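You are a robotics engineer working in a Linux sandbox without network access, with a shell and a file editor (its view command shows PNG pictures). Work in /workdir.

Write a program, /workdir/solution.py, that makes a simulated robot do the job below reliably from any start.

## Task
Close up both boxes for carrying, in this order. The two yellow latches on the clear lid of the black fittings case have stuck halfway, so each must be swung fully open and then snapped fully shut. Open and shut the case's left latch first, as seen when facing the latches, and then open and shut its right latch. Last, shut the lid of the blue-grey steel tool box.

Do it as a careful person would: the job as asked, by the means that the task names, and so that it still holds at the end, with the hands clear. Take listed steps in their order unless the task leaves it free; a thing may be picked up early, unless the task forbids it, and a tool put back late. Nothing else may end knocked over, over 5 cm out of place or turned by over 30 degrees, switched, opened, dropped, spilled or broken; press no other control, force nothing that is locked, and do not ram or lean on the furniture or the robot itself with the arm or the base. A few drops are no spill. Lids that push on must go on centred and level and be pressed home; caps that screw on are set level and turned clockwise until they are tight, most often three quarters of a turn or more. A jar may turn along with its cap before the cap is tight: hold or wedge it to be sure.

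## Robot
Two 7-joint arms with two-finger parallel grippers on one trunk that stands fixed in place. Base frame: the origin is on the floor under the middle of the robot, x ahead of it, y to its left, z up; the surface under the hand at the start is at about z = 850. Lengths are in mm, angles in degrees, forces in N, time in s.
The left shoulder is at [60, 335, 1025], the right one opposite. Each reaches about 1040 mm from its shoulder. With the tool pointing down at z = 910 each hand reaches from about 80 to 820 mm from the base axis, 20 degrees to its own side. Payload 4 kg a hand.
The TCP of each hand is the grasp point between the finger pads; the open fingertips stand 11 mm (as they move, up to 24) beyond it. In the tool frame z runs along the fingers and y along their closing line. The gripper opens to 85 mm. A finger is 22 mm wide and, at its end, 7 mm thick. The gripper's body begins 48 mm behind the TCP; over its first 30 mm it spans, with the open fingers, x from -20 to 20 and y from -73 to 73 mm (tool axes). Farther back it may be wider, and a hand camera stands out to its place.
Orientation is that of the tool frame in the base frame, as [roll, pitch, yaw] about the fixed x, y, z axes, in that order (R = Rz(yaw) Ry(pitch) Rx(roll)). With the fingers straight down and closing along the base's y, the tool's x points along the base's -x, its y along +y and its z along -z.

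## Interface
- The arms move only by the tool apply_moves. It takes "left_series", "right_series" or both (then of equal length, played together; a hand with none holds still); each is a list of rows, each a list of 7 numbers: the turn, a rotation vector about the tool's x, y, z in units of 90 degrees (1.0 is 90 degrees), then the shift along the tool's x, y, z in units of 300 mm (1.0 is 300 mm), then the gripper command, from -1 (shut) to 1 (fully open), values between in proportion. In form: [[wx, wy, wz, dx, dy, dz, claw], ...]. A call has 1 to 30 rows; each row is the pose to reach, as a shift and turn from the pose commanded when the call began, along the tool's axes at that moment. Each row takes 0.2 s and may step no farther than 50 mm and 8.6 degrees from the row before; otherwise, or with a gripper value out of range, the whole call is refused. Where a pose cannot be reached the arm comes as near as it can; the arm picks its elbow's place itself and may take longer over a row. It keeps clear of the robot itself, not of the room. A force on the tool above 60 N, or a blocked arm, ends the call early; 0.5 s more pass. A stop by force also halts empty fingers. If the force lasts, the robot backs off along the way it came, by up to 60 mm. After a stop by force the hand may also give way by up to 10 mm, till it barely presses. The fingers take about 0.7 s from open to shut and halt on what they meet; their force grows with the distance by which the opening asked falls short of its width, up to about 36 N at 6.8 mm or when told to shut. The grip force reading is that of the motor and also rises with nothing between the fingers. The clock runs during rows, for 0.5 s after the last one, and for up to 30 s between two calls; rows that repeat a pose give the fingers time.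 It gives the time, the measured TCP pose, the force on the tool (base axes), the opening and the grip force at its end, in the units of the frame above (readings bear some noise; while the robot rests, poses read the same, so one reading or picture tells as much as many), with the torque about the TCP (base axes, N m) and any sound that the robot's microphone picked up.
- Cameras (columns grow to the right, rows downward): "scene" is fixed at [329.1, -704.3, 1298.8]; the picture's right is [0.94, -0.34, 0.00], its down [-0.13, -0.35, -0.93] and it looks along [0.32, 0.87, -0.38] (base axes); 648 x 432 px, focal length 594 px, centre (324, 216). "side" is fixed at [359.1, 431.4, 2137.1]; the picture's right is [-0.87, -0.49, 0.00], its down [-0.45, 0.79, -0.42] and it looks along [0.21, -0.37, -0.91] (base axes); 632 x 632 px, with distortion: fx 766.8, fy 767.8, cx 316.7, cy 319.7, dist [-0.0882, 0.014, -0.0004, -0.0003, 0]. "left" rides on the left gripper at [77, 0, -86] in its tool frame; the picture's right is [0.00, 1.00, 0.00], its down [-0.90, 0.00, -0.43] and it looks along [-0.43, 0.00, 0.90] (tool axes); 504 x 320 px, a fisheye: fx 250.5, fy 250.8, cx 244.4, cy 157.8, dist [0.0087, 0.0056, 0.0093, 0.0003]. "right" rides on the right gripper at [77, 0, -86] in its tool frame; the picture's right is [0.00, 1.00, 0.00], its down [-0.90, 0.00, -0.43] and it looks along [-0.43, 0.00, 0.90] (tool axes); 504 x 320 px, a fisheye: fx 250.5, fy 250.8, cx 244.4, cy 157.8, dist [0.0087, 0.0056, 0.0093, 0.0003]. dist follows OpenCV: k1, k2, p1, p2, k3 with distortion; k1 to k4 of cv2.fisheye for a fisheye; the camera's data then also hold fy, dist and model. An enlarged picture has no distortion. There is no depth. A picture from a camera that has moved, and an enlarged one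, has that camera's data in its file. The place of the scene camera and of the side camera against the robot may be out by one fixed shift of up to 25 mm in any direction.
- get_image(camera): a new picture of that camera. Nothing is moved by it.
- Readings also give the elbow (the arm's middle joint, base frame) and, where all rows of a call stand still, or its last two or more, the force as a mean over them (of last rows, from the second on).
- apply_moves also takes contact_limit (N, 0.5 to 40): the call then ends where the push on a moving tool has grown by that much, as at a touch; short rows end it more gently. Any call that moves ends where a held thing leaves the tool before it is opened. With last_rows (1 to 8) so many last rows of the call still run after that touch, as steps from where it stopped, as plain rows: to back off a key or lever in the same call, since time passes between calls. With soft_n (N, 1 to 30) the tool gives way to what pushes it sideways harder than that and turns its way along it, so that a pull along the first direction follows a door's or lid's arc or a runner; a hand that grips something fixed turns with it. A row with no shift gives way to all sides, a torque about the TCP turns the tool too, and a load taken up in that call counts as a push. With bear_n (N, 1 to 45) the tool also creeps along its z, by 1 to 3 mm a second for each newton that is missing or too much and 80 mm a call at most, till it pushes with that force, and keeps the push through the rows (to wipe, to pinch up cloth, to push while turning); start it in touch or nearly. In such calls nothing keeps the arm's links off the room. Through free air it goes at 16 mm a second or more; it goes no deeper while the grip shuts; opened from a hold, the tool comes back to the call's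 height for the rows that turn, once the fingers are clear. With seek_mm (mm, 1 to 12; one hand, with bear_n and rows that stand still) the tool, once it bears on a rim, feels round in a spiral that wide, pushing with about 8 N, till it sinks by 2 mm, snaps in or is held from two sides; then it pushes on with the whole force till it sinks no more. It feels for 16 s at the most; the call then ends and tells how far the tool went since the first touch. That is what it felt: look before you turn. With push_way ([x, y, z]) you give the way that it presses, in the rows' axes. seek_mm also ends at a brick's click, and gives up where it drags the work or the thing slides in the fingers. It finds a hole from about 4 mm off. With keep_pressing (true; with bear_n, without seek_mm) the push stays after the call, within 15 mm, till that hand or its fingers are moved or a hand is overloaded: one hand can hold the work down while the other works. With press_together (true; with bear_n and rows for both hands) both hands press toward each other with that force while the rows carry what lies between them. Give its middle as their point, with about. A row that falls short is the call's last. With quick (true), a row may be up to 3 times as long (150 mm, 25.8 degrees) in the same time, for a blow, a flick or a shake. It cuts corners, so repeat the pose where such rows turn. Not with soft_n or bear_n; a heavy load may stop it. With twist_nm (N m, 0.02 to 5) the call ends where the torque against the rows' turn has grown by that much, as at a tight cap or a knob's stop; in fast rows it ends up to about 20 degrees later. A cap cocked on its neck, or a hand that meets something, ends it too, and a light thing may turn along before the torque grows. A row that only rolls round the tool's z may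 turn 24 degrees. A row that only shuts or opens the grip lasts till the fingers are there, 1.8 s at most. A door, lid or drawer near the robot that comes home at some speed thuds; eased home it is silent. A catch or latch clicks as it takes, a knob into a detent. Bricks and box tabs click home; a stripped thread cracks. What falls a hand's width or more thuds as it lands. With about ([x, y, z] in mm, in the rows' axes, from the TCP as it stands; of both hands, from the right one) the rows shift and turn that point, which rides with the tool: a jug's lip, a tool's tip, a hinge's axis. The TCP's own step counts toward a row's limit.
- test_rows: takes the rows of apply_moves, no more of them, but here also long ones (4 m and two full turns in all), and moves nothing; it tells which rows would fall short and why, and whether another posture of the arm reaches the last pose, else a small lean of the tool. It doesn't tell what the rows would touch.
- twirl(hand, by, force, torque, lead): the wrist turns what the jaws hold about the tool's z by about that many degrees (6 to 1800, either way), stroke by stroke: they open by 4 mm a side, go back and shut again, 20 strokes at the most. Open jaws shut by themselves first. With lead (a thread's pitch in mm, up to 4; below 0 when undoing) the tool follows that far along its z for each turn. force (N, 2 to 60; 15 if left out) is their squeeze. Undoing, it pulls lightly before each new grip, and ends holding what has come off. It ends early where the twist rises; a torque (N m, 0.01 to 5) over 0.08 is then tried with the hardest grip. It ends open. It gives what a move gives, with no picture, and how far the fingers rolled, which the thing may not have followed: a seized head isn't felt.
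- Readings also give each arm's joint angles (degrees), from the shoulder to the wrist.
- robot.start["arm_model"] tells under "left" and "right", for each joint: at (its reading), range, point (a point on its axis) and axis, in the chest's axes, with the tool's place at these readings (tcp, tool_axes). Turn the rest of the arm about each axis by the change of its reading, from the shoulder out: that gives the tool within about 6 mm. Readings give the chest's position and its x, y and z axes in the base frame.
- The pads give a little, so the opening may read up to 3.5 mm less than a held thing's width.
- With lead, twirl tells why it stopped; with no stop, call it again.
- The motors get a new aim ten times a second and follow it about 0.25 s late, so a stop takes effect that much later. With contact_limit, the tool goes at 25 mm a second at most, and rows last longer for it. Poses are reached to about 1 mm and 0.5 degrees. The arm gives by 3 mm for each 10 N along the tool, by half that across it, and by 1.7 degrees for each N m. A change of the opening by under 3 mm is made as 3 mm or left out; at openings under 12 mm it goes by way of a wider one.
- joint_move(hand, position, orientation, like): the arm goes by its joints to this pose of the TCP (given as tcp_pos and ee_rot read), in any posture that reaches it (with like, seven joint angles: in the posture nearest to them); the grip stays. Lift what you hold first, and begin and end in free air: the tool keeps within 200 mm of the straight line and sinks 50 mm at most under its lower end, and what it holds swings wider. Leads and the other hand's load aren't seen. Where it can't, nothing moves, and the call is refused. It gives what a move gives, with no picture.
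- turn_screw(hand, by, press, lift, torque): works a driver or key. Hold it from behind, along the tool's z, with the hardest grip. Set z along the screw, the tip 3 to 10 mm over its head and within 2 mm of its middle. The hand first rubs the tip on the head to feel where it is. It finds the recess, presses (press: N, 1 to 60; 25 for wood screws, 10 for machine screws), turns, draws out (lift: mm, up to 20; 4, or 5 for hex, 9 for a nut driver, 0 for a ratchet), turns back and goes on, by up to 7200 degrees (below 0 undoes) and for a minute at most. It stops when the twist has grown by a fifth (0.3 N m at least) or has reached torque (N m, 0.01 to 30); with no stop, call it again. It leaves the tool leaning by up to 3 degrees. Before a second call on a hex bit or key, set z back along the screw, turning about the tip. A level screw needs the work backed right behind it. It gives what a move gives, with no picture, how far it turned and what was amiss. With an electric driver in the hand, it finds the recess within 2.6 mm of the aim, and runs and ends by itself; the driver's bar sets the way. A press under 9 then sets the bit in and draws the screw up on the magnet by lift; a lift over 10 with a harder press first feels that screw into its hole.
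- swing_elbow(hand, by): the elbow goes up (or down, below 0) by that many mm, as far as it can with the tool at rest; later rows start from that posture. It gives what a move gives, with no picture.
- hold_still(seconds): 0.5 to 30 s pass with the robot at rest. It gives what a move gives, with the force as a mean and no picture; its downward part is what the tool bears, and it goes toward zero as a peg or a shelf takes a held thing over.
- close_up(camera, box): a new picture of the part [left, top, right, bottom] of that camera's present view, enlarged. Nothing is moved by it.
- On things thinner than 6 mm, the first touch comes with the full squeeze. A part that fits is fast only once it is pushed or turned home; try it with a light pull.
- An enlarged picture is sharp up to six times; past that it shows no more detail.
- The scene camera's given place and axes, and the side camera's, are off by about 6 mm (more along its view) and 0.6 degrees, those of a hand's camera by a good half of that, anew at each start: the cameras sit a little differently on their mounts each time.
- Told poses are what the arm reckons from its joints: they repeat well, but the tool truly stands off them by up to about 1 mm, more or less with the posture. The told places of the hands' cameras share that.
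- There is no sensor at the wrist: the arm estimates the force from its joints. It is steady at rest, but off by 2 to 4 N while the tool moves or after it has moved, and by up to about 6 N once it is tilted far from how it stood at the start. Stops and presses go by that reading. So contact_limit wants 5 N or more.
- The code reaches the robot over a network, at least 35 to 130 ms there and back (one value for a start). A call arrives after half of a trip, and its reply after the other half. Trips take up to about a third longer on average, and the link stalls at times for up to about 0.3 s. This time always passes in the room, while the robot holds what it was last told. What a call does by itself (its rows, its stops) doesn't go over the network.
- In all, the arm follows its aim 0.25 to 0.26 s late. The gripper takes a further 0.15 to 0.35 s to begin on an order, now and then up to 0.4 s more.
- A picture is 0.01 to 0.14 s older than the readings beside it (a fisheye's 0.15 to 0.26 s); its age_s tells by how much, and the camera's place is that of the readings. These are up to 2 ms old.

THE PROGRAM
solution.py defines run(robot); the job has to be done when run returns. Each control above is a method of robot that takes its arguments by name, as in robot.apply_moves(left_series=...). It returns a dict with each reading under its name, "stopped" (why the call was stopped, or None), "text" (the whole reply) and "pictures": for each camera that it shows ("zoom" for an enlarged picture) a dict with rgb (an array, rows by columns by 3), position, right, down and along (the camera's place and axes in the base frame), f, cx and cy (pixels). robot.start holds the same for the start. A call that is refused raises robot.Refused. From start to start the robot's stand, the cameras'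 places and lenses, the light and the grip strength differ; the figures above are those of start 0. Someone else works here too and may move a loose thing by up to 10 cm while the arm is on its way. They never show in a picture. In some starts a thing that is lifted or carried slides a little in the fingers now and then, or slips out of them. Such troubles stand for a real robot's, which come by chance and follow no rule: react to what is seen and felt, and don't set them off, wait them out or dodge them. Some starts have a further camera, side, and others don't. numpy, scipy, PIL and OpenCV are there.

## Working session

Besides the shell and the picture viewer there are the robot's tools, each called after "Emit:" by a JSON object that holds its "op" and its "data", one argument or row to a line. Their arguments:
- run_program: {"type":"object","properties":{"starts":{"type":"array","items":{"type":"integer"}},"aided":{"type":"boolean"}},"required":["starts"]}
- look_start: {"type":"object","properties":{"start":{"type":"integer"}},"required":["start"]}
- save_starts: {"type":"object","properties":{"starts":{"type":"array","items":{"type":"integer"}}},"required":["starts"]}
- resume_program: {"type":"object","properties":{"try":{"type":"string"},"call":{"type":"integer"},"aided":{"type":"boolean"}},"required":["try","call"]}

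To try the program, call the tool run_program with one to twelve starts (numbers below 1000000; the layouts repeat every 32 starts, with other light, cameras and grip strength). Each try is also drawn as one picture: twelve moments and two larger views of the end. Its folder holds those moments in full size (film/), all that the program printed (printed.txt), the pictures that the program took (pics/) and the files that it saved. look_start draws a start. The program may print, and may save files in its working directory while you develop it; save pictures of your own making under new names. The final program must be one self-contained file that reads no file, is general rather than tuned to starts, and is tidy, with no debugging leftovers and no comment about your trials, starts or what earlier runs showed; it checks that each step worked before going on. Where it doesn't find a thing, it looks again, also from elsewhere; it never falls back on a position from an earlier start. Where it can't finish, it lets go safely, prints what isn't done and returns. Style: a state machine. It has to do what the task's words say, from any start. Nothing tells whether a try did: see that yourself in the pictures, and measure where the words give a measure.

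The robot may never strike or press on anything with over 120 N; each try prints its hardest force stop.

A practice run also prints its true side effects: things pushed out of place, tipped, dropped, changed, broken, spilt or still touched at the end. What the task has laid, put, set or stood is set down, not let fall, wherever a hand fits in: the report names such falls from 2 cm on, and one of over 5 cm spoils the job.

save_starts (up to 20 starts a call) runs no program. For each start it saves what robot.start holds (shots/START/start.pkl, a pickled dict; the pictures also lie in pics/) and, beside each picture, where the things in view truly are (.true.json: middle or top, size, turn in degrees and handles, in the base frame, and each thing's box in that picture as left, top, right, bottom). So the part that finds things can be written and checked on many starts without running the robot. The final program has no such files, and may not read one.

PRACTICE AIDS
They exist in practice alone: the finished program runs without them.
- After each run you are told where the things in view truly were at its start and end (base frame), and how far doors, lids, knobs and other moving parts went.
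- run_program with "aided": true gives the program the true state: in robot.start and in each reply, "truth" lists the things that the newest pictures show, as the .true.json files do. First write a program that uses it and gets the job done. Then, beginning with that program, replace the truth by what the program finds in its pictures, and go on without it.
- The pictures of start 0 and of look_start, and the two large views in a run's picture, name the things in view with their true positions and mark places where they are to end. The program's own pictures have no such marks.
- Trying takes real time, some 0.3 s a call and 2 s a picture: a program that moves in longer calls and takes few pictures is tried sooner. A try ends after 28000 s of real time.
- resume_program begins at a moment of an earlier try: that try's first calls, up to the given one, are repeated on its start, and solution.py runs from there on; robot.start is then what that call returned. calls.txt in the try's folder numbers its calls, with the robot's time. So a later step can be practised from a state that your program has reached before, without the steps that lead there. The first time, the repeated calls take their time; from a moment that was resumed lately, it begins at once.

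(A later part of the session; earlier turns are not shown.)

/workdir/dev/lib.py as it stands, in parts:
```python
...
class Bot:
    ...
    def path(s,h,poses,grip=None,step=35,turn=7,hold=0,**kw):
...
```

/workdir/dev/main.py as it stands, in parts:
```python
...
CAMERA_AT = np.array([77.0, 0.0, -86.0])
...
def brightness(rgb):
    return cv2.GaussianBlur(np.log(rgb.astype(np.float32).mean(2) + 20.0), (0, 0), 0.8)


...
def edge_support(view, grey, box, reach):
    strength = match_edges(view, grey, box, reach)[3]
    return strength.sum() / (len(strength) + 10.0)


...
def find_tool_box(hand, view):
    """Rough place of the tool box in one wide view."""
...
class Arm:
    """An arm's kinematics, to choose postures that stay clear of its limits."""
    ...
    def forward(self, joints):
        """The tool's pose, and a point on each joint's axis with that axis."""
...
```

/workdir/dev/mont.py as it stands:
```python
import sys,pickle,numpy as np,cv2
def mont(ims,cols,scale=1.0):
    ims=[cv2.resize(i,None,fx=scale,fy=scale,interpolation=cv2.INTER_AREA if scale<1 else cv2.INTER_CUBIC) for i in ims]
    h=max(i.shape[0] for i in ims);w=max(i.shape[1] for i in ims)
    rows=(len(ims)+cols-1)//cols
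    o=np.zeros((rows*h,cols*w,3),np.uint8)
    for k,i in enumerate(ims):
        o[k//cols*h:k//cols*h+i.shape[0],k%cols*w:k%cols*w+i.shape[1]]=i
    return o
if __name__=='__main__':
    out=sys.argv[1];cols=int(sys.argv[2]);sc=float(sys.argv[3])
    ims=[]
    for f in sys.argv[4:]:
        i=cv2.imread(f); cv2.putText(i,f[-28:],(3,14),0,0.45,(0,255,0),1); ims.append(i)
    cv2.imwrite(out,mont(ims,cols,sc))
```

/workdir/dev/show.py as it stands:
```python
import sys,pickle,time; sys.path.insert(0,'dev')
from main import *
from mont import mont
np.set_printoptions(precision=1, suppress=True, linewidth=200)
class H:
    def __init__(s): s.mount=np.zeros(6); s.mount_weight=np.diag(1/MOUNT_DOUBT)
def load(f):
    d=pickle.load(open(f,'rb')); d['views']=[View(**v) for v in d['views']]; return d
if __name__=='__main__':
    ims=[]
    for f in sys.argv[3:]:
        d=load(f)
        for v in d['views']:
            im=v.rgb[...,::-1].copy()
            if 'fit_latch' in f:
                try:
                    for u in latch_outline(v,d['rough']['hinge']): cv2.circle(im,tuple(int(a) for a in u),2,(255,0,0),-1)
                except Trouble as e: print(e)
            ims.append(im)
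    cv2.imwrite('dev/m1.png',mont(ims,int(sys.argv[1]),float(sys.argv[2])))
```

```bash
cd /workdir; grep -n "joint_move" runs/020_start4/calls.txt; cat > dev/x4.py <<'E'

np.set_printoptions(precision=0, suppress=True, linewidth=200)
def run(robot):
    r=robot.hold_still(seconds=0.5)
    print({k:v for k,v in r.items() if k.startswith('left')})
    import pickle; pickle.dump({k:v for k,v in robot.start.items() if k!='pictures'},open('st.pkl','wb'))
E
cat dev/main.py dev/x4.py > solution.py; sed -n '/23[0-9]\.[0-9] s/p;/22[0-9]\.[0-9] s/p' runs/020_start4/calls.txt
```

```text
123:123 214.1 s joint_move
134:134 238.8 s joint_move
145:145 264.3 s joint_move
155:155 281.8 s joint_move
158:158 290.6 s joint_move
127 222.9 s apply_moves
128 225.1 s apply_moves
129 225.2 s close_up
130 227.2 s apply_moves
131 227.3 s close_up
132 230.0 s apply_moves
133 230.0 s close_up
134 238.8 s joint_move
135 239.9 s apply_moves
```

View /workdir/runs/020_start4/film.png

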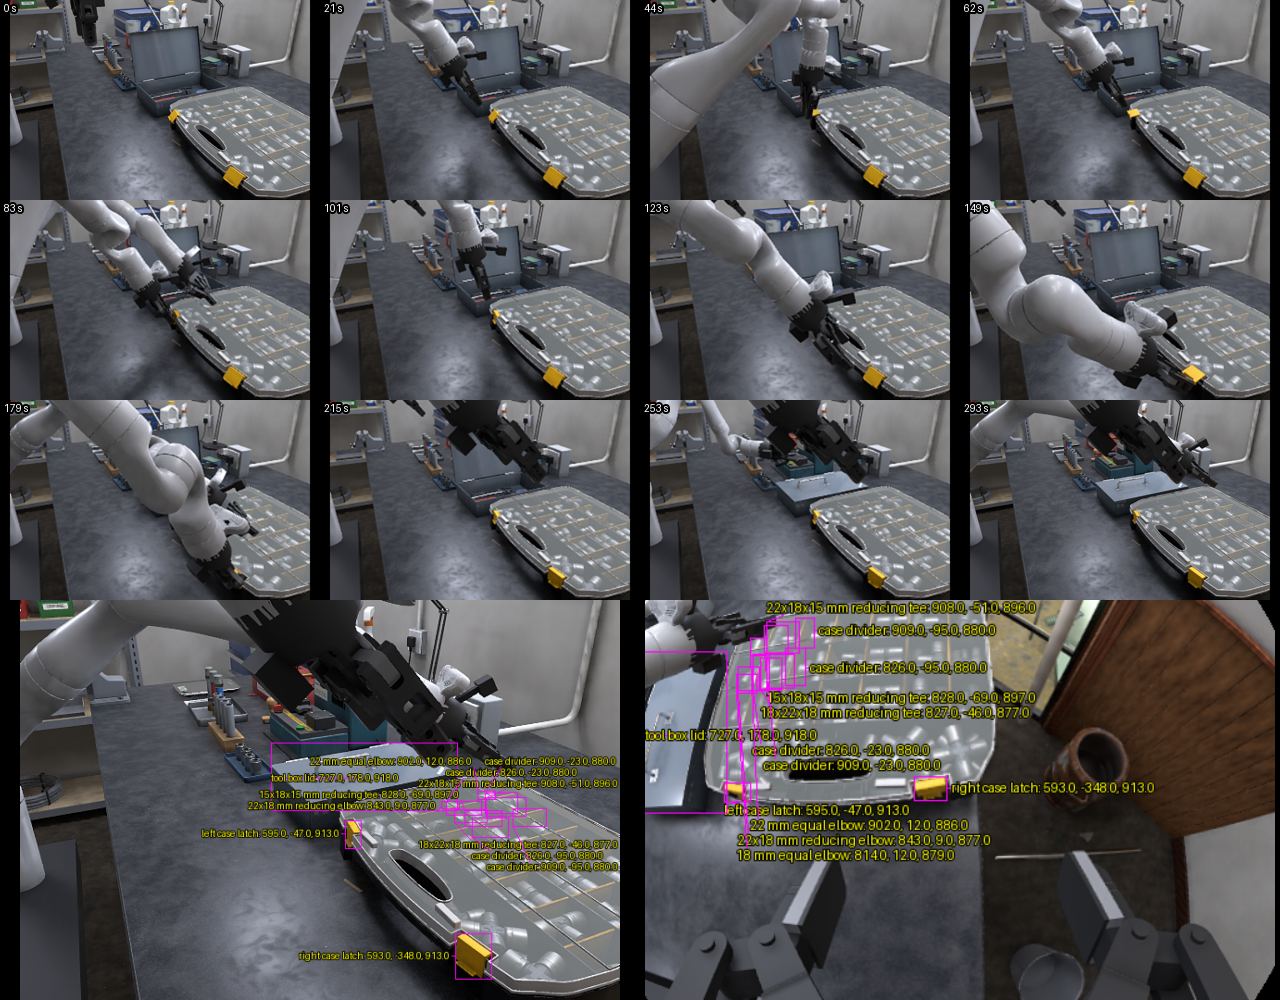

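Emit:
{"op": "resume_program", "data": {
  "try": "020_start4",
  "call": 133,
  "aided": true
}}

```text
start 4: the program ran to its end; ended at 231 s after 1 calls; force stops 0; side effects: none; picture: runs/021_start4/film.png
truly, at the start (base frame, mm): left case latch middle [588.0, -46.0, 919.0], turned to 40.0 degrees (shut 0.0, open 80.0); right case latch middle [586.0, -350.0, 919.0], turned to 40.0 degrees (shut 0.0, open 80.0); tool box lid middle [724.0, 310.0, 1018.0], turned to 105.0 degrees (shut 0.0, open 105.0); 22x15x22 mm reducing tee middle [639.0, -68.0, 893.0], turned -128.0 degrees; 22x18x22 mm reducing tee middle [658.0, 0.0, 889.0], turned -169.0 degrees; cardboard strip middle [574.0, -92.0, 851.0], turned -77.0 degrees; 22 mm equal tee middle [647.0, -37.0, 871.0], turned -88.0 degrees; marker pen middle [680.0, 109.0, 863.0], turned 2.0 degrees; 22x15x18 mm reducing tee middle [681.0, -62.0, 878.0], turned -90.0 degrees; pliers middle [686.0, 157.0, 862.0], turned 2.0 degrees; 15x18x22 mm reducing tee middle [647.0, -91.0, 866.0], turned 96.0 degrees
truly, at the end (base frame, mm): left case latch middle [595.0, -47.0, 913.0], turned to -0.0 degrees (shut 0.0, open 80.0); right case latch middle [593.0, -348.0, 913.0], turned to -0.0 degrees (shut 0.0, open 80.0); tool box lid middle [724.0, 310.0, 1018.0], turned to 105.0 degrees (shut 0.0, open 105.0); crimp button middle [706.0, 460.0, 926.0], slid to -0.0 (shut 0.0, open 3.0); stop end middle [566.0, 383.0, 873.0], turned 30.0 degrees; stop end middle [563.0, 421.0, 873.0], turned -10.0 degrees; stop end middle [566.0, 459.0, 873.0], turned -50.0 degrees; right crimper jaw middle [760.0, 492.0, 938.0], slid to 0.0 (shut 0.0, open 15.0); pipe stub middle [565.0,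 590.0, 913.0], turned -135.0 degrees; stop end tray middle [565.0, 440.0, 858.0], turned -88.0 degrees; stop end middle [563.0, 497.0, 873.0], turned -90.0 degrees; pipe stub middle [565.0, 630.0, 913.0], turned -120.0 degrees; 22 mm equal cross middle [653.0, -388.0, 889.0], turned -74.0 degrees; crimper power switch middle [706.0, 620.0, 931.0], turned to 0.0 degrees (shut 0.0, open 60.0); 22x18 mm reducing cross middle [657.0, -309.0, 890.0], turned -125.0 degrees; left crimper jaw middle [760.0, 588.0, 938.0], slid to 0.0 (shut 0.0, open 15.0)
truly, parts that move: left case latch turns from 0 (shut) to 80 (open) degrees: 40 at the start, -0 to 80 on the way, -0 at the end; right case latch turns from 0 (shut) to 80 (open) degrees: 40 at the start, -0 to 80 on the way, -0 at the end; tool box lid turns from 0 (shut) to 105 (open) degrees: 105 at the start, 105 to 105 on the way, 105 at the end; crimp button slides from 0 (shut) to 3 (open) mm: -0 at the start, -0 to -0 on the way, -0 at the end; crimper power switch turns from 0 (shut) to 60 (open) degrees: 0 at the start, 0 to 0 on the way, 0 at the end; left crimper jaw slides from 0 (shut) to 15 (open) mm: 0 at the start, 0 to 0 on the way, 0 at the end; case lid turns from 0 (shut) to 186 (open) degrees: -0 at the start, -0 to -0 on the way, -0 at the end; right crimper jaw slides from 0 (shut) to 15 (open) mm: 0 at the start, 0 to 0 on the way, 0 at the end
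{'left_tcp_pos': [564.2, 398.1, 1183.9], 'left_ee_rot': [-179.7, -60.3, -43.3], 'left_force': [1.3, 2.0, 0.6], 'left_mean force': [1.27, 2.01, 0.58], 'left_wrist_torque': [-0.24, 0.22, -0.13], 'left_width': 85.1, 'left_gripper_force': 0.2, 'left_joint angles': [-84.4, 57.5, -108.7, 93.0, 27.2, 49.7, 32.0], 'left_elbow': [81.0, 680.9, 1256.0]}
```

```bash
cd /workdir; python3 - <<'E'
import sys,pickle; sys.path.insert(0,'dev')
from show import *
st=pickle.load(open('shots/4/start.pkl','rb'))
A=Arm(st,'left'); print(A.range.tolist())
a=np.array([-84.4, 57.5, -108.7, 93.0, 27.2, 49.7, 32.0]); b=np.array([-42.,26.,-6.,100.,-91.,77.,40.])
for t in np.linspace(0,1,11):
    (p,R),pts,_=A.forward(a+(b-a)*t); print(round(t,1),p,'z',R[:,2].round(2),'cam',p+R@CAMERA_AT,'wrist',pts[5],'elbow',pts[3])
print()
import glob
for f in sorted(glob.glob('shots/*/start.pkl'),key=lambda f:int(f.split('/')[1])):
    s=pickle.load(open(f,'rb')); print(f.split('/')[1],np.array(s['left_tcp_pos']).round(),np.array(s['left_joint angles']).round(),np.array(s['right_tcp_pos']).round(),np.array(s['right_joint angles']).round())
E
```

```text
[[-175.0, 175.0], [-126.0, 126.0], [-175.0, 175.0], [2.0, 145.0], [-175.0, 175.0], [-117.0, 117.0], [-175.0, 175.0]]
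0.0 [ 564.2  397.9 1184. ] z [ 0.6 -0.6 -0.5] cam [ 537.4  422.7 1293.5] wrist [ 367.7  581.4 1337.4] elbow [  80.8  681.2 1256.1]
0.1 [ 549.7  358.7 1129.8] z [ 0.5 -0.7 -0.6] cam [ 550.5  394.3 1239.6] wrist [ 402.3  566.  1306.1] elbow [ 105.5  665.3 1275.3]
0.2 [ 532.   327.7 1092.7] z [ 0.3 -0.7 -0.6] cam [ 557.   373.3 1195.7] wrist [ 427.9  554.5 1275.7] elbow [ 127.8  646.9 1293.6]
0.3 [ 518.1  304.3 1071.1] z [ 0.2 -0.8 -0.6] cam [ 561.2  360.2 1162.4] wrist [ 445.3  547.5 1248.1] elbow [ 147.3  626.3 1310.9]
0.4 [ 512.5  288.1 1062.3] z [ 0.2 -0.8 -0.5] cam [ 566.7  355.  1139.2] wrist [ 455.5  545.2 1224.9] elbow [ 163.9  603.9 1327.1]
0.5 [ 517.5  279.6 1063.6] z [ 0.2 -0.9 -0.5] cam [ 575.   358.1 1125.7] wrist [ 459.4  547.4 1207.4] elbow [ 177.3  580.1 1342.4]
0.6 [ 533.1  279.8 1073. ] z [ 0.2 -0.9 -0.4] cam [ 586.6  369.9 1121.5] wrist [ 457.9  553.4 1196.4] elbow [ 187.3  555.5 1356.7]
0.7 [ 557.2  290.2 1089.9] z [ 0.3 -0.9 -0.3] cam [ 600.2  390.7 1126.9] wrist [ 451.5  562.4 1192.5] elbow [ 193.9  530.4 1369.9]
0.8 [ 585.8  312.  1115.1] z [ 0.5 -0.8 -0.3] cam [ 613.4  420.6 1142.7] wrist [ 440.8  573.4 1195.4] elbow [ 197.   505.3 1382.1]
0.9 [ 613.7  345.4 1150.3] z [ 0.6 -0.8 -0.2] cam [ 622.6  458.8 1169.9] wrist [ 425.8  585.2 1204.8] elbow [ 196.7  480.7 1393.2]
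1.0 [ 635.   389.3 1197.2] z [ 0.7 -0.7 -0.1] cam [ 623.6  503.6 1209.1] wrist [ 406.7  597.  1219.8] elbow [ 193.1  457.  1403.4]

0 [ 436.  148. 1126.] [  5.  16. -29.  75.   8.  91. 147.] [ 319. -198. 1206.] [ 61.  -4.  32.  80.   2. 103. 151.]
1 [ 371.   63. 1151.] [ 39.  13.  -1.  72.   0.  95. 139.] [ 379. -261. 1195.] [  5.   3.  -7.  77.   0. 101. 168.]
2 [ 365.   90. 1184.] [ 33.  11.  -7.  69.   1. 100. 141.] [ 390. -244. 1161.] [-42.  12. -72.  80.  12.  96. 152.]
3 [ 374.   45. 1247.] [ 41.  20.  -2.  45.   1. 116. 137.] [ 409. -358. 1157.] [  63.   20.   97.   83.  -20.   99. -149.]
4 [ 370.   68. 1163.] [ 37.  13.  -5.  70.   1.  97. 139.] [ 332. -176. 1223.] [ 30.   1.   1.  72.   0. 106. 151.]
5 [ 426.  172. 1126.] [  1.  14. -30.  78.   7.  90. 150.] [ 335. -171. 1180.] [ 21.   1.  -9.  81.   0.  98. 150.]
6 [ 447.  106. 1126.] [ 14.  20. -25.  69.   8.  92. 143.] [ 409. -210. 1125.] [-34.  20. -75.  82.  20.  92. 140.]
7 [ 372.   58. 1170.] [ 41.  14.  -0.  67.   0.  98. 139.] [ 393. -239. 1126.] [-45.  18. -80.  86.  17.  91. 145.]
8 [ 369.   72. 1160.] [ 37.  12.  -4.  71.   1.  96. 140.] [ 349. -300. 1203.] [108. -25.  63.  81.  24. 109. 140.]
9 [ 438.  140. 1125.] [  4.  18. -33.  74.  10.  91. 144.] [ 388. -247. 1184.] [-42.  12. -71.  76.  12. 100. 153.]
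10 [ 419.  189. 1126.] [  4.  11. -21.  80.   4.  89. 155.] [ 339. -162. 1213.] [ 30.   3.  -1.  73.   0. 104. 149.]
11 [ 363.   99. 1206.] [ 35.  11.  -3.  65.   0. 104. 142.] [ 322. -194. 1195.] [ 27.  -2.   0.  81.   0. 101. 153.]
12 [ 358.  114. 1195.] [ 25.   9. -13.  70.   2. 102. 142.] [ 389. -247. 1186.] [-42.  12. -71.  75.  12. 100. 153.]
13 [ 369.   71. 1158.] [ 36.  13.  -4.  72.   1.  96. 139.] [ 323. -193. 1228.] [ 41.  -1.  13.  74.   0. 107. 152.]
14 [ 363.   99. 1181.] [ 40.  10.   4.  71.  -1.  99. 144.] [ 391. -241. 1125.] [-47.  19. -84.  86.  19.  92. 143.]
15 [ 352.  133. 1206.] [ 30.   6.  -4.  70.   0. 103. 146.] [ 349. -141. 1213.] [ 31.   6.  -2.  70.   0. 104. 147.]
16 [ 364.   95. 1179.] [ 38.  10.   0.  71.   0.  99. 143.] [ 410. -207. 1126.] [-28.  16. -64.  82.  15.  91. 145.]
17 [ 363.   99. 1209.] [ 33.  11.  -6.  64.   1. 105. 142.] [ 407. -215. 1164.] [-27.  14. -60.  76.  12.  97. 149.]
18 [ 368.   80. 1177.] [ 40.  12.   1.  69.  -0.  99. 141.] [ 344. -305. 1210.] [ 99. -20.  64.  80.  19. 108. 149.]
19 [ 371.   62. 1164.] [ 39.  14.  -2.  69.   1.  97. 139.] [ 334. -172. 1214.] [ 28.   2.  -1.  74.   0. 104. 150.]
20 [ 358.  116. 1210.] [ 30.   9.  -7.  67.   1. 104. 143.] [ 320. -197. 1193.] [ 32.  -2.   5.  82.   0. 101. 153.]
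21 [ 444.  118. 1126.] [ 12.  19. -26.  70.   8.  92. 144.] [ 407. -213. 1152.] [-26.  14. -58.  78.  12.  94. 149.]
22 [ 370.   70. 1210.] [ 38.  14.  -2.  60.   0. 106. 140.] [ 387. -249. 1158.] [-49.  21. -90.  81.  21.  98. 142.]
23 [ 366.   86. 1179.] [ 33.  11.  -7.  69.   1.  99. 140.] [ 375. -268. 1172.] [121. -28.  70.  84.  27. 105. 134.]
24 [ 365.   92. 1190.] [ 39.  11.   2.  68.  -0. 101. 142.] [ 316. -204. 1230.] [ 89.  -6.  55.  76.   5. 108. 148.]
25 [ 448.  102. 1126.] [ 15.  21. -24.  68.   8.  93. 143.] [ 417. -349. 1172.] [  59.   14.   84.   78.  -14.  100. -158.]
26 [ 446.  112. 1125.] [ 13.  20. -25.  70.   8.  92. 144.] [ 411. -208. 1126.] [-26.  15. -60.  82.  13.  90. 147.]
27 [ 448.  103. 1125.] [ 15.  21. -24.  68.   8.  93. 143.] [ 312. -210. 1236.] [ 99.  -9.  60.  75.   9. 109. 144.]
28 [ 438.  140. 1125.] [  8.  17. -27.  74.   8.  91. 146.] [ 382. -254. 1147.] [-52.  22. -93.  84.  22.  97. 141.]
29 [ 357.  117. 1183.] [ 24.   8. -14.  73.   2.  99. 142.] [ 374. -267. 1192.] [ 11.   2.  -0.  78.   0. 100. 169.]
30 [ 438.  140. 1125.] [  1.  19. -37.  73.  11.  92. 143.] [ 316. -203. 1220.] [ 81.  -5.  49.  78.   4. 106. 149.]
31 [ 372.   57. 1202.] [ 42.  15.   1.  60.  -0. 105. 139.] [ 368. -276. 1195.] [ 11.   0.   1.  79.   0. 101. 170.]
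```

```bash
cd /workdir; cat > dev/ev_find.py <<'E'
import sys,glob,time; sys.path.insert(0,'dev')
from show import *
from multiprocessing import Pool
def one(f):
    d=load(f); t0=time.process_time(); b=find_tool_box(H(),d['views'][0]); T=d['truth'].get('tool box lid')
    return f'{f[5:]:34s}'+(' none' if b is None else ' err %s hd %.1f ang %.1f (true %.0f) sup %.2f cpu %.0f'%(b.hinge-T['pivot'],b.heading,b.angle,T['now'],edge_support(d['views'][0],brightness(d['views'][0].rgb),b,2.0),time.process_time()-t0))
if __name__=='__main__':
    cv2.setNumThreads(1)
    with Pool(2) as p:
        for s in p.imap(one,sorted(sum((glob.glob(a) for a in sys.argv[1:]),[]))): print(s)
E
OMP_NUM_THREADS=1 OPENBLAS_NUM_THREADS=1 python3 dev/ev_find.py 'runs/*/D*findbox.pkl'; python3 dev/show.py 3 0.85 runs/020_start7/D*findbox.pkl runs/011_start[3467]/D*findbox.pkl runs/020_start4/D*findbox.pkl
```

```text
010_start2/D13_findbox.pkl         err [ 1.5  1.  -6.6] hd 3.1 ang -2.6 (true 105) sup 0.79 cpu 3
011_start1/D13_findbox.pkl         err [ 5.7  4.8 -1.9] hd -0.1 ang 104.8 (true 105) sup 0.71 cpu 4
011_start3/D13_findbox.pkl         err [ 0.6  3.4 -2.4] hd 2.8 ang 105.6 (true 105) sup 0.80 cpu 3
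011_start4/D13_findbox.pkl         err [ 5.1  8.9 -0.8] hd 1.7 ang 103.1 (true 105) sup 0.74 cpu 4
011_start5/D13_findbox.pkl         err [6.5 0.2 0.3] hd 0.7 ang 105.3 (true 105) sup 0.77 cpu 3
011_start6/D19_findbox.pkl         err [  4.4   5.4 -10.9] hd 1.0 ang 104.4 (true 105) sup 0.78 cpu 3
011_start7/D13_findbox.pkl         err [  3.1  -1.4 -10.4] hd 2.0 ang -2.0 (true 105) sup 0.79 cpu 3
014_start6/D17_findbox.pkl         err [ 1.9  7.5 -6. ] hd 1.5 ang 102.8 (true 105) sup 0.75 cpu 4
020_start4/D13_findbox.pkl         err [ 5.2  8.8 -1.5] hd 1.7 ang 103.4 (true 105) sup 0.75 cpu 3
020_start4/D16_findbox.pkl         err [ 6.6  3.7 -0.4] hd 1.4 ang 1.1 (true -0) sup 0.75 cpu 3
020_start6/D13_findbox.pkl         err [ 2.8  6.9 -8. ] hd 1.8 ang 103.6 (true 105) sup 0.75 cpu 3
020_start7/D13_findbox.pkl         err [  10.1 -204.3  -17.2] hd 182.3 ang 0.8 (true 105) sup 0.73 cpu 3
020_start7/D14_findbox.pkl         err [   9.1 -210.   -11.5] hd 181.0 ang -2.2 (true 105) sup 0.74 cpu 4
020_start7/D15_findbox.pkl         err [ 2.7 -1.3 -4.5] hd 1.2 ang 103.3 (true 105) sup 0.70 cpu 3
```

View /workdir/dev/m1.png

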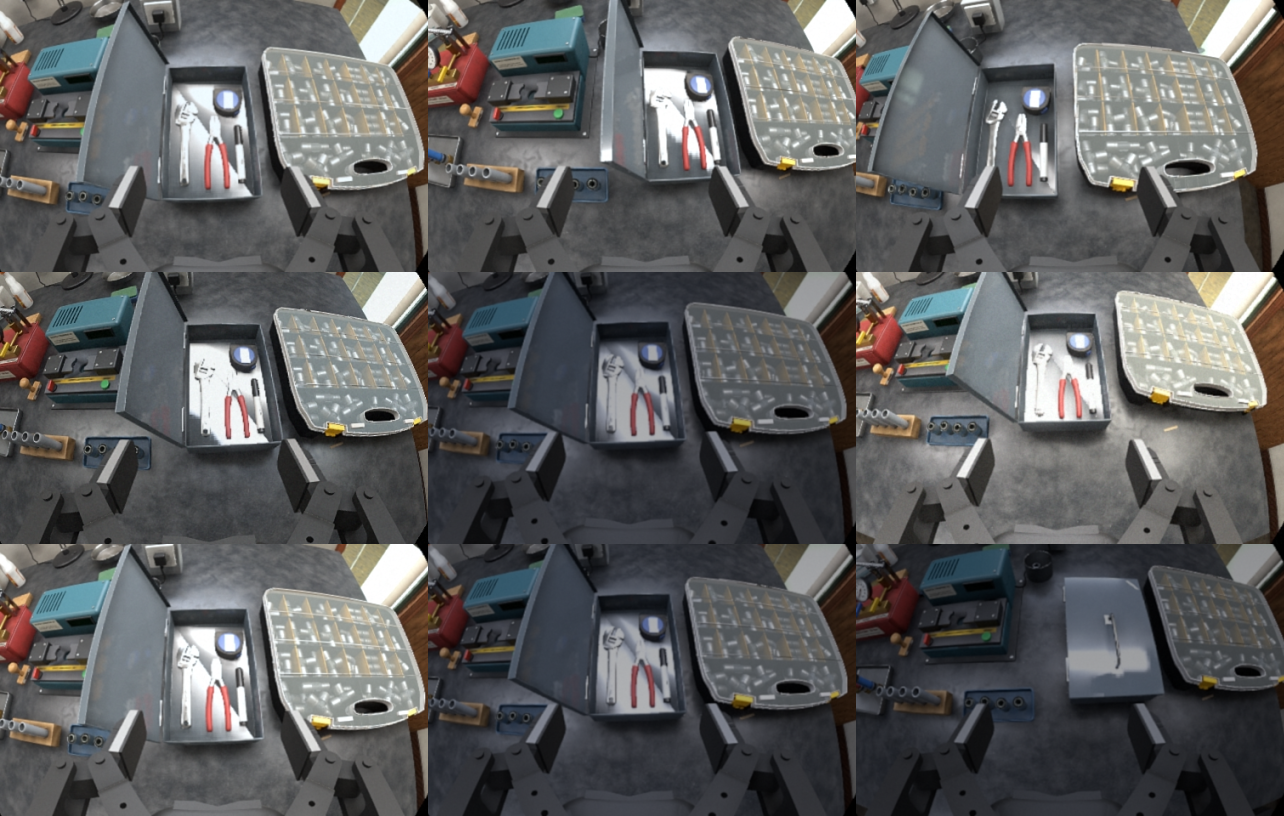

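```bash
cd /workdir; ls; ls dev runs; sed -n 1,420p dev/main.py
```

```text
dev
pics
runs
shots
solution.py
start0
dev:
cheat.py
e1.py
e2.py
e3.py
e4.py
ev_find.py
fit0.py
fit1.py
hook.py
inv.py
kin.py
lib.py
m1.png
m2.png
main.py
mont.py
show.py
summ.py
t1.py
t2.py
t3.py
x1.py
x2.py
x3.py
x4.py

runs:
004_start0
005_start0
006_start0
007_start0
008_start0
009_start0
010_start2
011_start1
011_start3
011_start4
011_start5
011_start6
011_start7
012_start4
013_start4
014_start6
015_start6
016_start4
017_start4
018_start4
019_start4
020_start4
020_start6
020_start7
021_start4
"""Close up the fittings case and the steel tool box.

Each latch is pinched by its sides and swung open about its own hinge, then
pushed shut with the closed fingertips until it clicks. The tool box's lid is
taken by its wire handle and eased down. Latches and box are found by fitting
their shapes to pictures from the hand cameras, before and after every step.

Lengths are in mm, angles in degrees and forces in N. A pose is a pair of the
TCP's position and the matrix whose columns are the tool's axes.
"""
import itertools
from collections import Counter
from dataclasses import dataclass, replace

import cv2
import numpy as np
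from scipy.ndimage import map_coordinates
from scipy.optimize import least_squares
from scipy.spatial.transform import Rotation

UP = np.array([0.0, 0.0, 1.0])
BENCH_Z = 850.0
TRAVEL_Z = 1200.0           # the hands clear everything on the bench at this height

# The gripper, in its tool frame.
FULL_OPENING = 85.0
FINGER_CORNER = np.array([11.0, 0.0, 24.0])     # camera-side end of a nearly shut finger
CAMERA_AT = np.array([77.0, 0.0, -86.0])
CAMERA_AXES = np.array([[0.0, 1.0, 0.0], [-0.9025, 0.0, -0.4307], [-0.4307, 0.0, 0.9025]])
MOUNT_DOUBT = np.array([3.0, 3.0, 3.0, 0.35, 0.35, 0.35])   # of the camera's place and turn

# A shut latch as blocks, from its hinge: (outward, along the hinge, up).
LATCH_BLOCKS = [
    ((4.2, 6.8), (-20.0, 20.0), (-27.8, 5.0)),          # plate
    ((-3.2, 6.8), (-20.0, 20.0), (2.0, 5.0)),           # top flange
    ((-0.6, 6.8), (-20.0, 20.0), (-27.8, -25.1)),       # hook
    ((4.2, 12.9), (-13.1, 13.1), (-27.8, -25.2)),       # finger lip
]
LATCH_CORNERS = np.array([list(itertools.product(*block)) for block in LATCH_BLOCKS])
LATCH_MIDDLE = np.array([5.5, 0.0, -12.0])
LATCH_HEIGHT = 75.0         # of its hinge above the bench
LATCH_SPACING = 304.0
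LATCH_SPLAY = 10.0          # each latch is turned outward on the case's curved front
LATCH_TRAVEL = 80.0
RIM_CLEARANCE = 15.5        # open fingers stay this far out from the hinge, off the case's rim
CASE_TOP = 3.0              # of the case's lid above the latches' hinges

# The tool box, from the middle of its hinge: (along the hinge, to the front, up).
BOX_HINGE_HEIGHT = 67.0
BOX_HALF_LENGTH, BOX_BACK, BOX_FRONT, BOX_RIM = 157.0, 5.0, 199.0, -2.0
LID_HALF_LENGTH, LID_BACK, LID_FRONT, LID_TOP, LID_SKIRT = 159.5, 3.0, 201.3, 1.5, -12.0
HANDLE = np.array([-41.0, 102.0, 30.0])         # middle of the handle's bar
LID_TRAVEL = 105.0


class Trouble(Exception):
    """A step did not work."""


# ---------------------------------------------------------------- geometry

def unit(v):
    return v / np.linalg.norm(v, axis=-1, keepdims=True)


def level(heading):
    return np.array([np.cos(np.radians(heading)), np.sin(np.radians(heading)), 0.0])


def turn(axis, angle):
    return Rotation.from_rotvec(axis * np.radians(angle)).as_matrix()


def tool_axes(along, camera_side):
    x = unit(camera_side - along * (camera_side @ along))
    return np.column_stack([x, np.cross(along, x), along])


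def aim(heading, dip):
    """Tool axes for fingers that point along the heading and dip down, the camera on top."""
    c, s = np.cos(np.radians(dip)), np.sin(np.radians(dip))
    return tool_axes(level(heading) * c - UP * s, level(heading) * s + UP * c)


def placed(point, axes, tool_point):
    """The pose that brings a point of the tool frame to a point in the room."""
    return point - axes @ tool_point, axes


def backed(pose, by):
    return pose[0] - pose[1][:, 2] * by, pose[1]


def raised(pose, z):
    return np.array([*pose[0][:2], max(z, pose[0][2])]), pose[1]


def gap(a, b):
    """Distance and angle between two poses."""
    return np.linalg.norm(a[0] - b[0]), np.degrees(Rotation.from_matrix(a[1].T @ b[1]).magnitude())


def in_steps(start, poses, step, step_angle):
    steps = []
    for goal in poses:
        distance, angle = gap(start, goal)
        count = max(1, int(np.ceil(max(distance / step, angle / step_angle))))
        spin = Rotation.from_matrix(start[1].T @ goal[1]).as_rotvec()
        for part in np.arange(1, count + 1) / count:
            steps.append((start[0] + (goal[0] - start[0]) * part,
                          start[1] @ Rotation.from_rotvec(spin * part).as_matrix()))
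        start = goal
    return steps


# ---------------------------------------------------------------- cameras

@dataclass
class View:
    """A picture with its camera: place, axes (right, down, along) and lens."""
    rgb: np.ndarray
    position: np.ndarray
    axes: np.ndarray
    focal: np.ndarray
    centre: np.ndarray
    fisheye: np.ndarray

    @classmethod
    def of(cls, p):
        return cls(np.asarray(p["rgb"]), np.array(p["position"], float),
                   unit(np.array([p["right"], p["down"], p["along"]], float)),
                   np.array([p["f"], p.get("fy", p["f"])], float), np.array([p["cx"], p["cy"]], float),
                   np.array(p["dist"], float) if p.get("model") == "fisheye" else None)

    def corrected(self, mount, shift=0.0):
        """The same view with the camera shifted and turned on its mount."""
        return replace(self, position=self.position + mount[:3] @ self.axes + shift,
                       axes=Rotation.from_rotvec(np.radians(mount[3:])).as_matrix() @ self.axes)

    def project(self, points):
        seen = (points - self.position) @ self.axes.T
        across, depth = seen[..., :2], seen[..., 2:]
        if self.fisheye is None:
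            return self.centre + self.focal * across / np.maximum(depth, 1.0)
        radius = np.linalg.norm(across, axis=-1, keepdims=True) + 1e-9
        angle = np.arctan2(radius, depth)
        bent = angle * np.polyval([*self.fisheye[::-1], 1.0], angle ** 2)
        return self.centre + self.focal * across / radius * bent

    def shows(self, pixels, border=0):
        return ((pixels >= border) & (pixels <= np.array(self.rgb.shape[1::-1]) - 1 - border)).all(-1)

    def mm_per_pixel(self, point):
        return np.linalg.norm(point - self.position) / self.focal[0]

    def plan(self, corner, size, cell):
        """The picture redrawn on a level plane, rows along x and columns along y."""
        grid = np.zeros((*size, 3))
        grid[..., :2] = np.moveaxis(np.indices(size), 0, -1) * cell
        pixels = self.project(grid + corner).astype(np.float32)
        return cv2.remap(self.rgb, pixels, None, cv2.INTER_LINEAR)


def adjust(hand, views, guess, misfit, scale):
    """Fit an object's parameters together with the camera's mount and each view's small error.

    misfit(parameters, index, view) gives one view's residuals in mm. Returns the parameters,
    the corrected views, and the mount with its new weight.
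    """
    n = len(guess)

    def cameras(x):
        return [view.corrected(x[n:n + 6], shift) for view, shift in zip(views, x[n + 6:].reshape(-1, 3))]

    def residuals(x):
        parts = []
        for index, view in enumerate(cameras(x)):
            r = misfit(x[:n], index, view)
            robust = np.sign(r) * np.sqrt(np.log1p((r / scale) ** 2))
            parts.append(robust * np.sqrt(40.0 / max(len(r), 40)))
        return np.concatenate([*parts, hand.mount_weight @ (x[n:n + 6] - hand.mount), x[n + 6:] / 0.5])

    start = np.concatenate([guess, hand.mount, np.zeros(3 * len(views))])
    fit = least_squares(lambda d: residuals(start + d), np.zeros(len(start)),
                        x_scale="jac", max_nfev=30, ftol=1e-4)
    x = start + fit.x
    doubt = np.linalg.inv(fit.jac.T @ fit.jac + 1e-6 * np.eye(len(x)))[n:n + 6, n:n + 6]
    return x[:n], cameras(x), (x[n:n + 6], np.linalg.cholesky(np.linalg.inv(doubt)).T)


# ---------------------------------------------------------------- the latches

@dataclass
class Latch:
    hinge: np.ndarray
    heading: float          # the way that one looks when facing the latch
    angle: float            # 0 is shut

    @property
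    def outward(self):
        return -level(self.heading)

    @property
    def axis(self):
        return level(self.heading + 90.0)

    def point(self, local, angle=None):
        swing = turn(self.axis, self.angle if angle is None else angle)
        return self.hinge + local @ np.array([self.outward, self.axis, UP]) @ swing.T

    def outline_distance(self, view, pixels):
        """Signed distance in mm from pixels to the latch's outline in a view."""
        distances = []
        for corners in view.project(self.point(LATCH_CORNERS)):
            hull = corners[cv2.convexHull(corners.astype(np.float32), returnPoints=False)[:, 0]]
            normals = unit((np.roll(hull, -1, 0) - hull)[:, ::-1] * [1.0, -1.0] + 1e-9)
            distances.append((pixels @ normals.T - (hull * normals).sum(1)).max(1))
        return np.min(distances, 0) * view.mm_per_pixel(self.hinge)


def yellowness(rgb):
    r, g, b = np.moveaxis(cv2.GaussianBlur(rgb.astype(np.float32), (0, 0), 0.8), -1, 0)
    return (np.minimum(r, 1.4 * g) - b) / (np.maximum(r, g) + 12.0)


def find_latch_pair(view):
    """Rough places of the left and right latch: two yellow patches the right way apart."""
    cell, z = 2.0, BENCH_Z + LATCH_HEIGHT - 4.0
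    corner = np.array([300.0, -750.0, z])
    mask = (yellowness(view.plan(corner, (350, 650), cell)) > 0.5).astype(np.uint8)
    contours = cv2.findContours(mask, cv2.RETR_EXTERNAL, cv2.CHAIN_APPROX_SIMPLE)[0]
    patches = []
    for contour in contours:
        (column, row), sides, _ = cv2.minAreaRect(contour)
        if 8.0 < min(sides) * cell and 28.0 < max(sides) * cell < 70.0:
            patches.append(corner + np.array([row, column, 0.0]) * cell)
    pairs = [(abs(np.linalg.norm(a - b) - LATCH_SPACING), a, b)
             for a, b in itertools.permutations(patches, 2) if a[1] > b[1]]
    pairs = [pair for pair in pairs if pair[0] < 20.0]
    if not pairs:
        return None
    _, left, right = min(pairs, key=lambda pair: pair[0])
    heading = np.degrees(np.arctan2(right[0] - left[0], left[1] - right[1]))
    return {side: Latch(middle + level(heading + splay) * 12.0 + UP * 4.0, heading + splay, LATCH_TRAVEL / 2)
            for side, middle, splay in (("left", left, -LATCH_SPLAY), ("right", right, LATCH_SPLAY))}


def latch_outline(view, near):
    """Pixels on the outline of the latch that a close view shows whole."""
    yellow = yellowness(view.rgb)
    scale = view.mm_per_pixel(near)
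    if (yellow > 0.5).sum() * scale ** 2 < 200.0:
        raise Trouble("the latch is not where it was seen")
    mask = (yellow > 0.72 * np.median(yellow[yellow > 0.5])).astype(np.uint8)
    mask = cv2.morphologyEx(mask, cv2.MORPH_OPEN, np.ones((5, 5), np.uint8))
    contours = cv2.findContours(mask, cv2.RETR_EXTERNAL, cv2.CHAIN_APPROX_NONE)[0]
    outline = max(contours, key=cv2.contourArea, default=np.zeros((1, 1, 2)))[:, 0].astype(float)
    if not view.shows(outline, 2).all():
        raise Trouble("the latch is not wholly in view")
    return outline[::max(1, len(outline) // 150)]


def fit_latch(hand, views, rough):
    """The latch whose shape best explains its outlines in several views."""
    outlines = [latch_outline(view, rough.hinge) for view in views]

    def misfit(x, index, view):
        return Latch(x[:3], x[3], x[4]).outline_distance(view, outlines[index])

    def off_centre(point):
        return np.concatenate([view.corrected(hand.mount).project(point) - outline.mean(0)
                               for view, outline in zip(views, outlines)])

    middle = least_squares(off_centre, rough.hinge).x
    fits = []
    for angle in (5.0, LATCH_TRAVEL / 2, LATCH_TRAVEL):
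        x = np.array([*(middle - Latch(np.zeros(3), rough.heading, angle).point(LATCH_MIDDLE)),
                      rough.heading, angle])
        for scale in (1.5, 0.3):
            x, cameras, mount = adjust(hand, views, x, misfit, scale)
        support = [np.mean(np.abs(misfit(x, *view)) < 0.5) for view in enumerate(cameras)]
        fits.append((np.mean(support), min(support), x, mount))
    _, least_support, x, mount = max(fits, key=lambda fit: fit[0])
    if least_support < 0.5 or not -6.0 < x[4] < LATCH_TRAVEL + 6.0:
        raise Trouble("the views of the latch do not agree")
    hand.mount, hand.mount_weight = mount
    return Latch(x[:3], x[3], x[4])


def latch_is_there(view, latch):
    """Whether the yellow in a view lies on the latch as it was measured."""
    rows, columns = np.nonzero(yellowness(view.rgb)[::4, ::4] > 0.6)
    if len(rows) * (4 * view.mm_per_pixel(latch.hinge)) ** 2 < 200.0:
        return False
    return np.mean(latch.outline_distance(view, 4.0 * np.column_stack([columns, rows])) < 1.5) > 0.93


def latch_views(latch):
    """For each wanted view, poses from the best to the most easily reached."""
    def pose(aside, dip):
        return placed(latch.point(LATCH_MIDDLE), aim(latch.heading + aside, dip), np.array([10.0, 0.0, 90.0]))

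    return [[pose(aside * part, 60.0 + (dip - 60.0) * part) for part in (1.0, 0.75, 0.5, 0.25, 0.0)]
            for aside, dip in ((0.0, 35.0), (35.0, 50.0), (0.0, 75.0), (-35.0, 50.0))]


def opening_path(latch, dip):
    """Poses of a pinch on the latch's sides, from the grip to just past fully open."""
    axes = aim(latch.heading, dip)
    edge = latch.point(np.array([6.0, 0.0, -24.7]))
    reach = min(((edge - latch.hinge) @ latch.outward - RIM_CLEARANCE) / np.cos(np.radians(dip)), 12.0)
    grip = placed(edge + axes[:, 2] * reach, axes, FINGER_CORNER - [0.0, 0.0, 1.0])
    swings = [turn(latch.axis, by) for by in np.linspace(0.0, LATCH_TRAVEL + 6.0 - latch.angle, 16)]
    return [(latch.hinge + swing @ (grip[0] - latch.hinge), swing @ axes) for swing in swings]


def closing_path(latch, dip):
    """Poses in which the shut fingertips sweep the latch down until it meets its catch."""
    axes = aim(latch.heading, dip)
    return [placed(latch.point(np.array([7.0, 0.0, -20.0]), angle), axes, FINGER_CORNER)
            for angle in np.linspace(latch.angle + 30.0, 14.0, 16)]


def holding_poses(latch, latch_side, hand_side):
    """Poses with the fingertips on the case's lid behind a latch, for a hand that comes from its own side.

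    A side is 1 for left and -1 for right.
    """
    facing = latch.heading + LATCH_SPLAY * latch_side
    aside = 0.0 if hand_side == latch_side else 100.0
    spot = latch.hinge + level(facing) * 130.0 + level(facing + 90.0 * hand_side) * aside + UP * CASE_TOP
    return [placed(spot, aim(-hand_side * heading, dip), FINGER_CORNER * [-1.0, 0.0, 1.0])
            for heading, dip in ((48.0, 45.0), (45.0, 35.0), (40.0, 28.0))]


# ---------------------------------------------------------------- the tool box

@dataclass
class ToolBox:
    hinge: np.ndarray
    heading: float          # of the hinge; the box lies to its right
    angle: float            # of the lid, 0 is shut

    def axes(self, angle):
        """Rows: along the hinge, to the free edge, and out of the top of a lid at this angle."""
        along = level(self.heading)
        return np.array([along, np.cross(along, UP), UP]) @ turn(along, -angle).T

    def point(self, local, angle):
        return self.hinge + np.asarray(local) @ self.axes(angle)

    def rings(self):
        """Corners of the body's rim and foot, and of the lid's top and skirt."""
        def ring(half, back, front, height, angle):
            return self.point([[-half, back, height], [half, back, height],
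                               [half, front, height], [-half, front, height]], angle)

        return ([ring(BOX_HALF_LENGTH, BOX_BACK, BOX_FRONT, z, 0.0) for z in (BOX_RIM, -BOX_HINGE_HEIGHT)]
                + [ring(LID_HALF_LENGTH, LID_BACK, LID_FRONT, z, self.angle) for z in (LID_TOP, LID_SKIRT)])

    def edge_points(self):
        """Points along the edges of body and lid, and the edges' directions there."""
        rim, foot, top, skirt = self.rings()
        edges = [(rim[i], foot[i], 3) for i in range(4)]
        edges += [(ring[i - 1], ring[i], 12) for ring in (rim, foot) for i in range(4)]
        edges += [(ring[i - 1], ring[i], 12) for ring in (top, skirt) for i in (0, 2, 3)]
        points = [a + np.outer((np.arange(n) + 0.5) / n, b - a) for a, b, n in edges]
        return np.concatenate(points), np.concatenate([np.tile(unit(b - a), (n, 1)) for a, b, n in edges])

    def hides(self, points, eye):
        rim, foot, top, skirt = self.rings()
        sheets = [(rim[i], rim[i - 1], foot[i]) for i in range(4)]
        sheets += [(top[i], top[i - 1], skirt[i]) for i in (0, 2, 3)] + [(top[0], top[1], top[3])]
        sight = unit(eye - points)
        hidden = np.zeros(len(points), bool)
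        for corner, *ends in sheets:
            sides = np.array(ends) - corner
            normal = np.cross(*sides)
            distance = (corner - points) @ normal / (sight @ normal + 1e-9)
            within = (points + sight * distance[:, None] - corner) @ sides.T / (sides ** 2).sum(1)
            hidden |= (distance > 1.0) & ((within > 0.0) & (within < 1.0)).all(1)
        return hidden


def brightness(rgb):
    return cv2.GaussianBlur(np.log(rgb.astype(np.float32).mean(2) + 20.0), (0, 0), 0.8)


def match_edges(view, grey, box, reach):
    """Look across each visible edge of the box, up to reach mm to each side, for an edge in the picture.

    Returns the indices of the edge points, the pixels found, the edges' normals in the picture,
    and a strength from 0 to 1 for each.
    """
    points, ways = box.edge_points()
    pixels = view.project(points)
    chosen = np.flatnonzero(view.shows(pixels, 8) & ~box.hides(points, view.position))
    pixels = pixels[chosen]
    along = unit(view.project(points[chosen] + ways[chosen]) - pixels + 1e-9)
    across = along[:, ::-1] * [1.0, -1.0]
    span = max(1.5, reach / view.mm_per_pixel(box.hinge))
    offsets = np.arange(-np.ceil(span) - 0.5, np.ceil(span) + 0.6, 0.5)
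    patch = (pixels[:, None, None] + across[:, None, None] * offsets[:, None, None]
             + along[:, None, None] * np.arange(-5.0, 6.0, 2.0)[:, None])
    profile = map_coordinates(grey, [patch[..., 1], patch[..., 0]], order=1, mode="nearest")
    slopes = profile[:, 2:] - profile[:, :-2]
    steady = np.maximum(np.abs(slopes.mean(2)) - slopes.std(2), 0.0)
    offsets = offsets[1:-1]
    best = (np.sqrt(steady) * np.exp(-0.5 * (offsets / span) ** 2)).argmax(1)
    strength = steady[np.arange(len(best)), best]
    return chosen, pixels + across * offsets[best, None], across, strength / (strength + 0.02)


def edge_support(view, grey, box, reach):
    strength = match_edges(view, grey, box, reach)[3]
    return strength.sum() / (len(strength) + 10.0)


def best_lid_angle(views, greys, box, reach):
    boxes = [replace(box, angle=angle) for angle in np.arange(0.0, LID_TRAVEL + 1.0, 1.5)]
```

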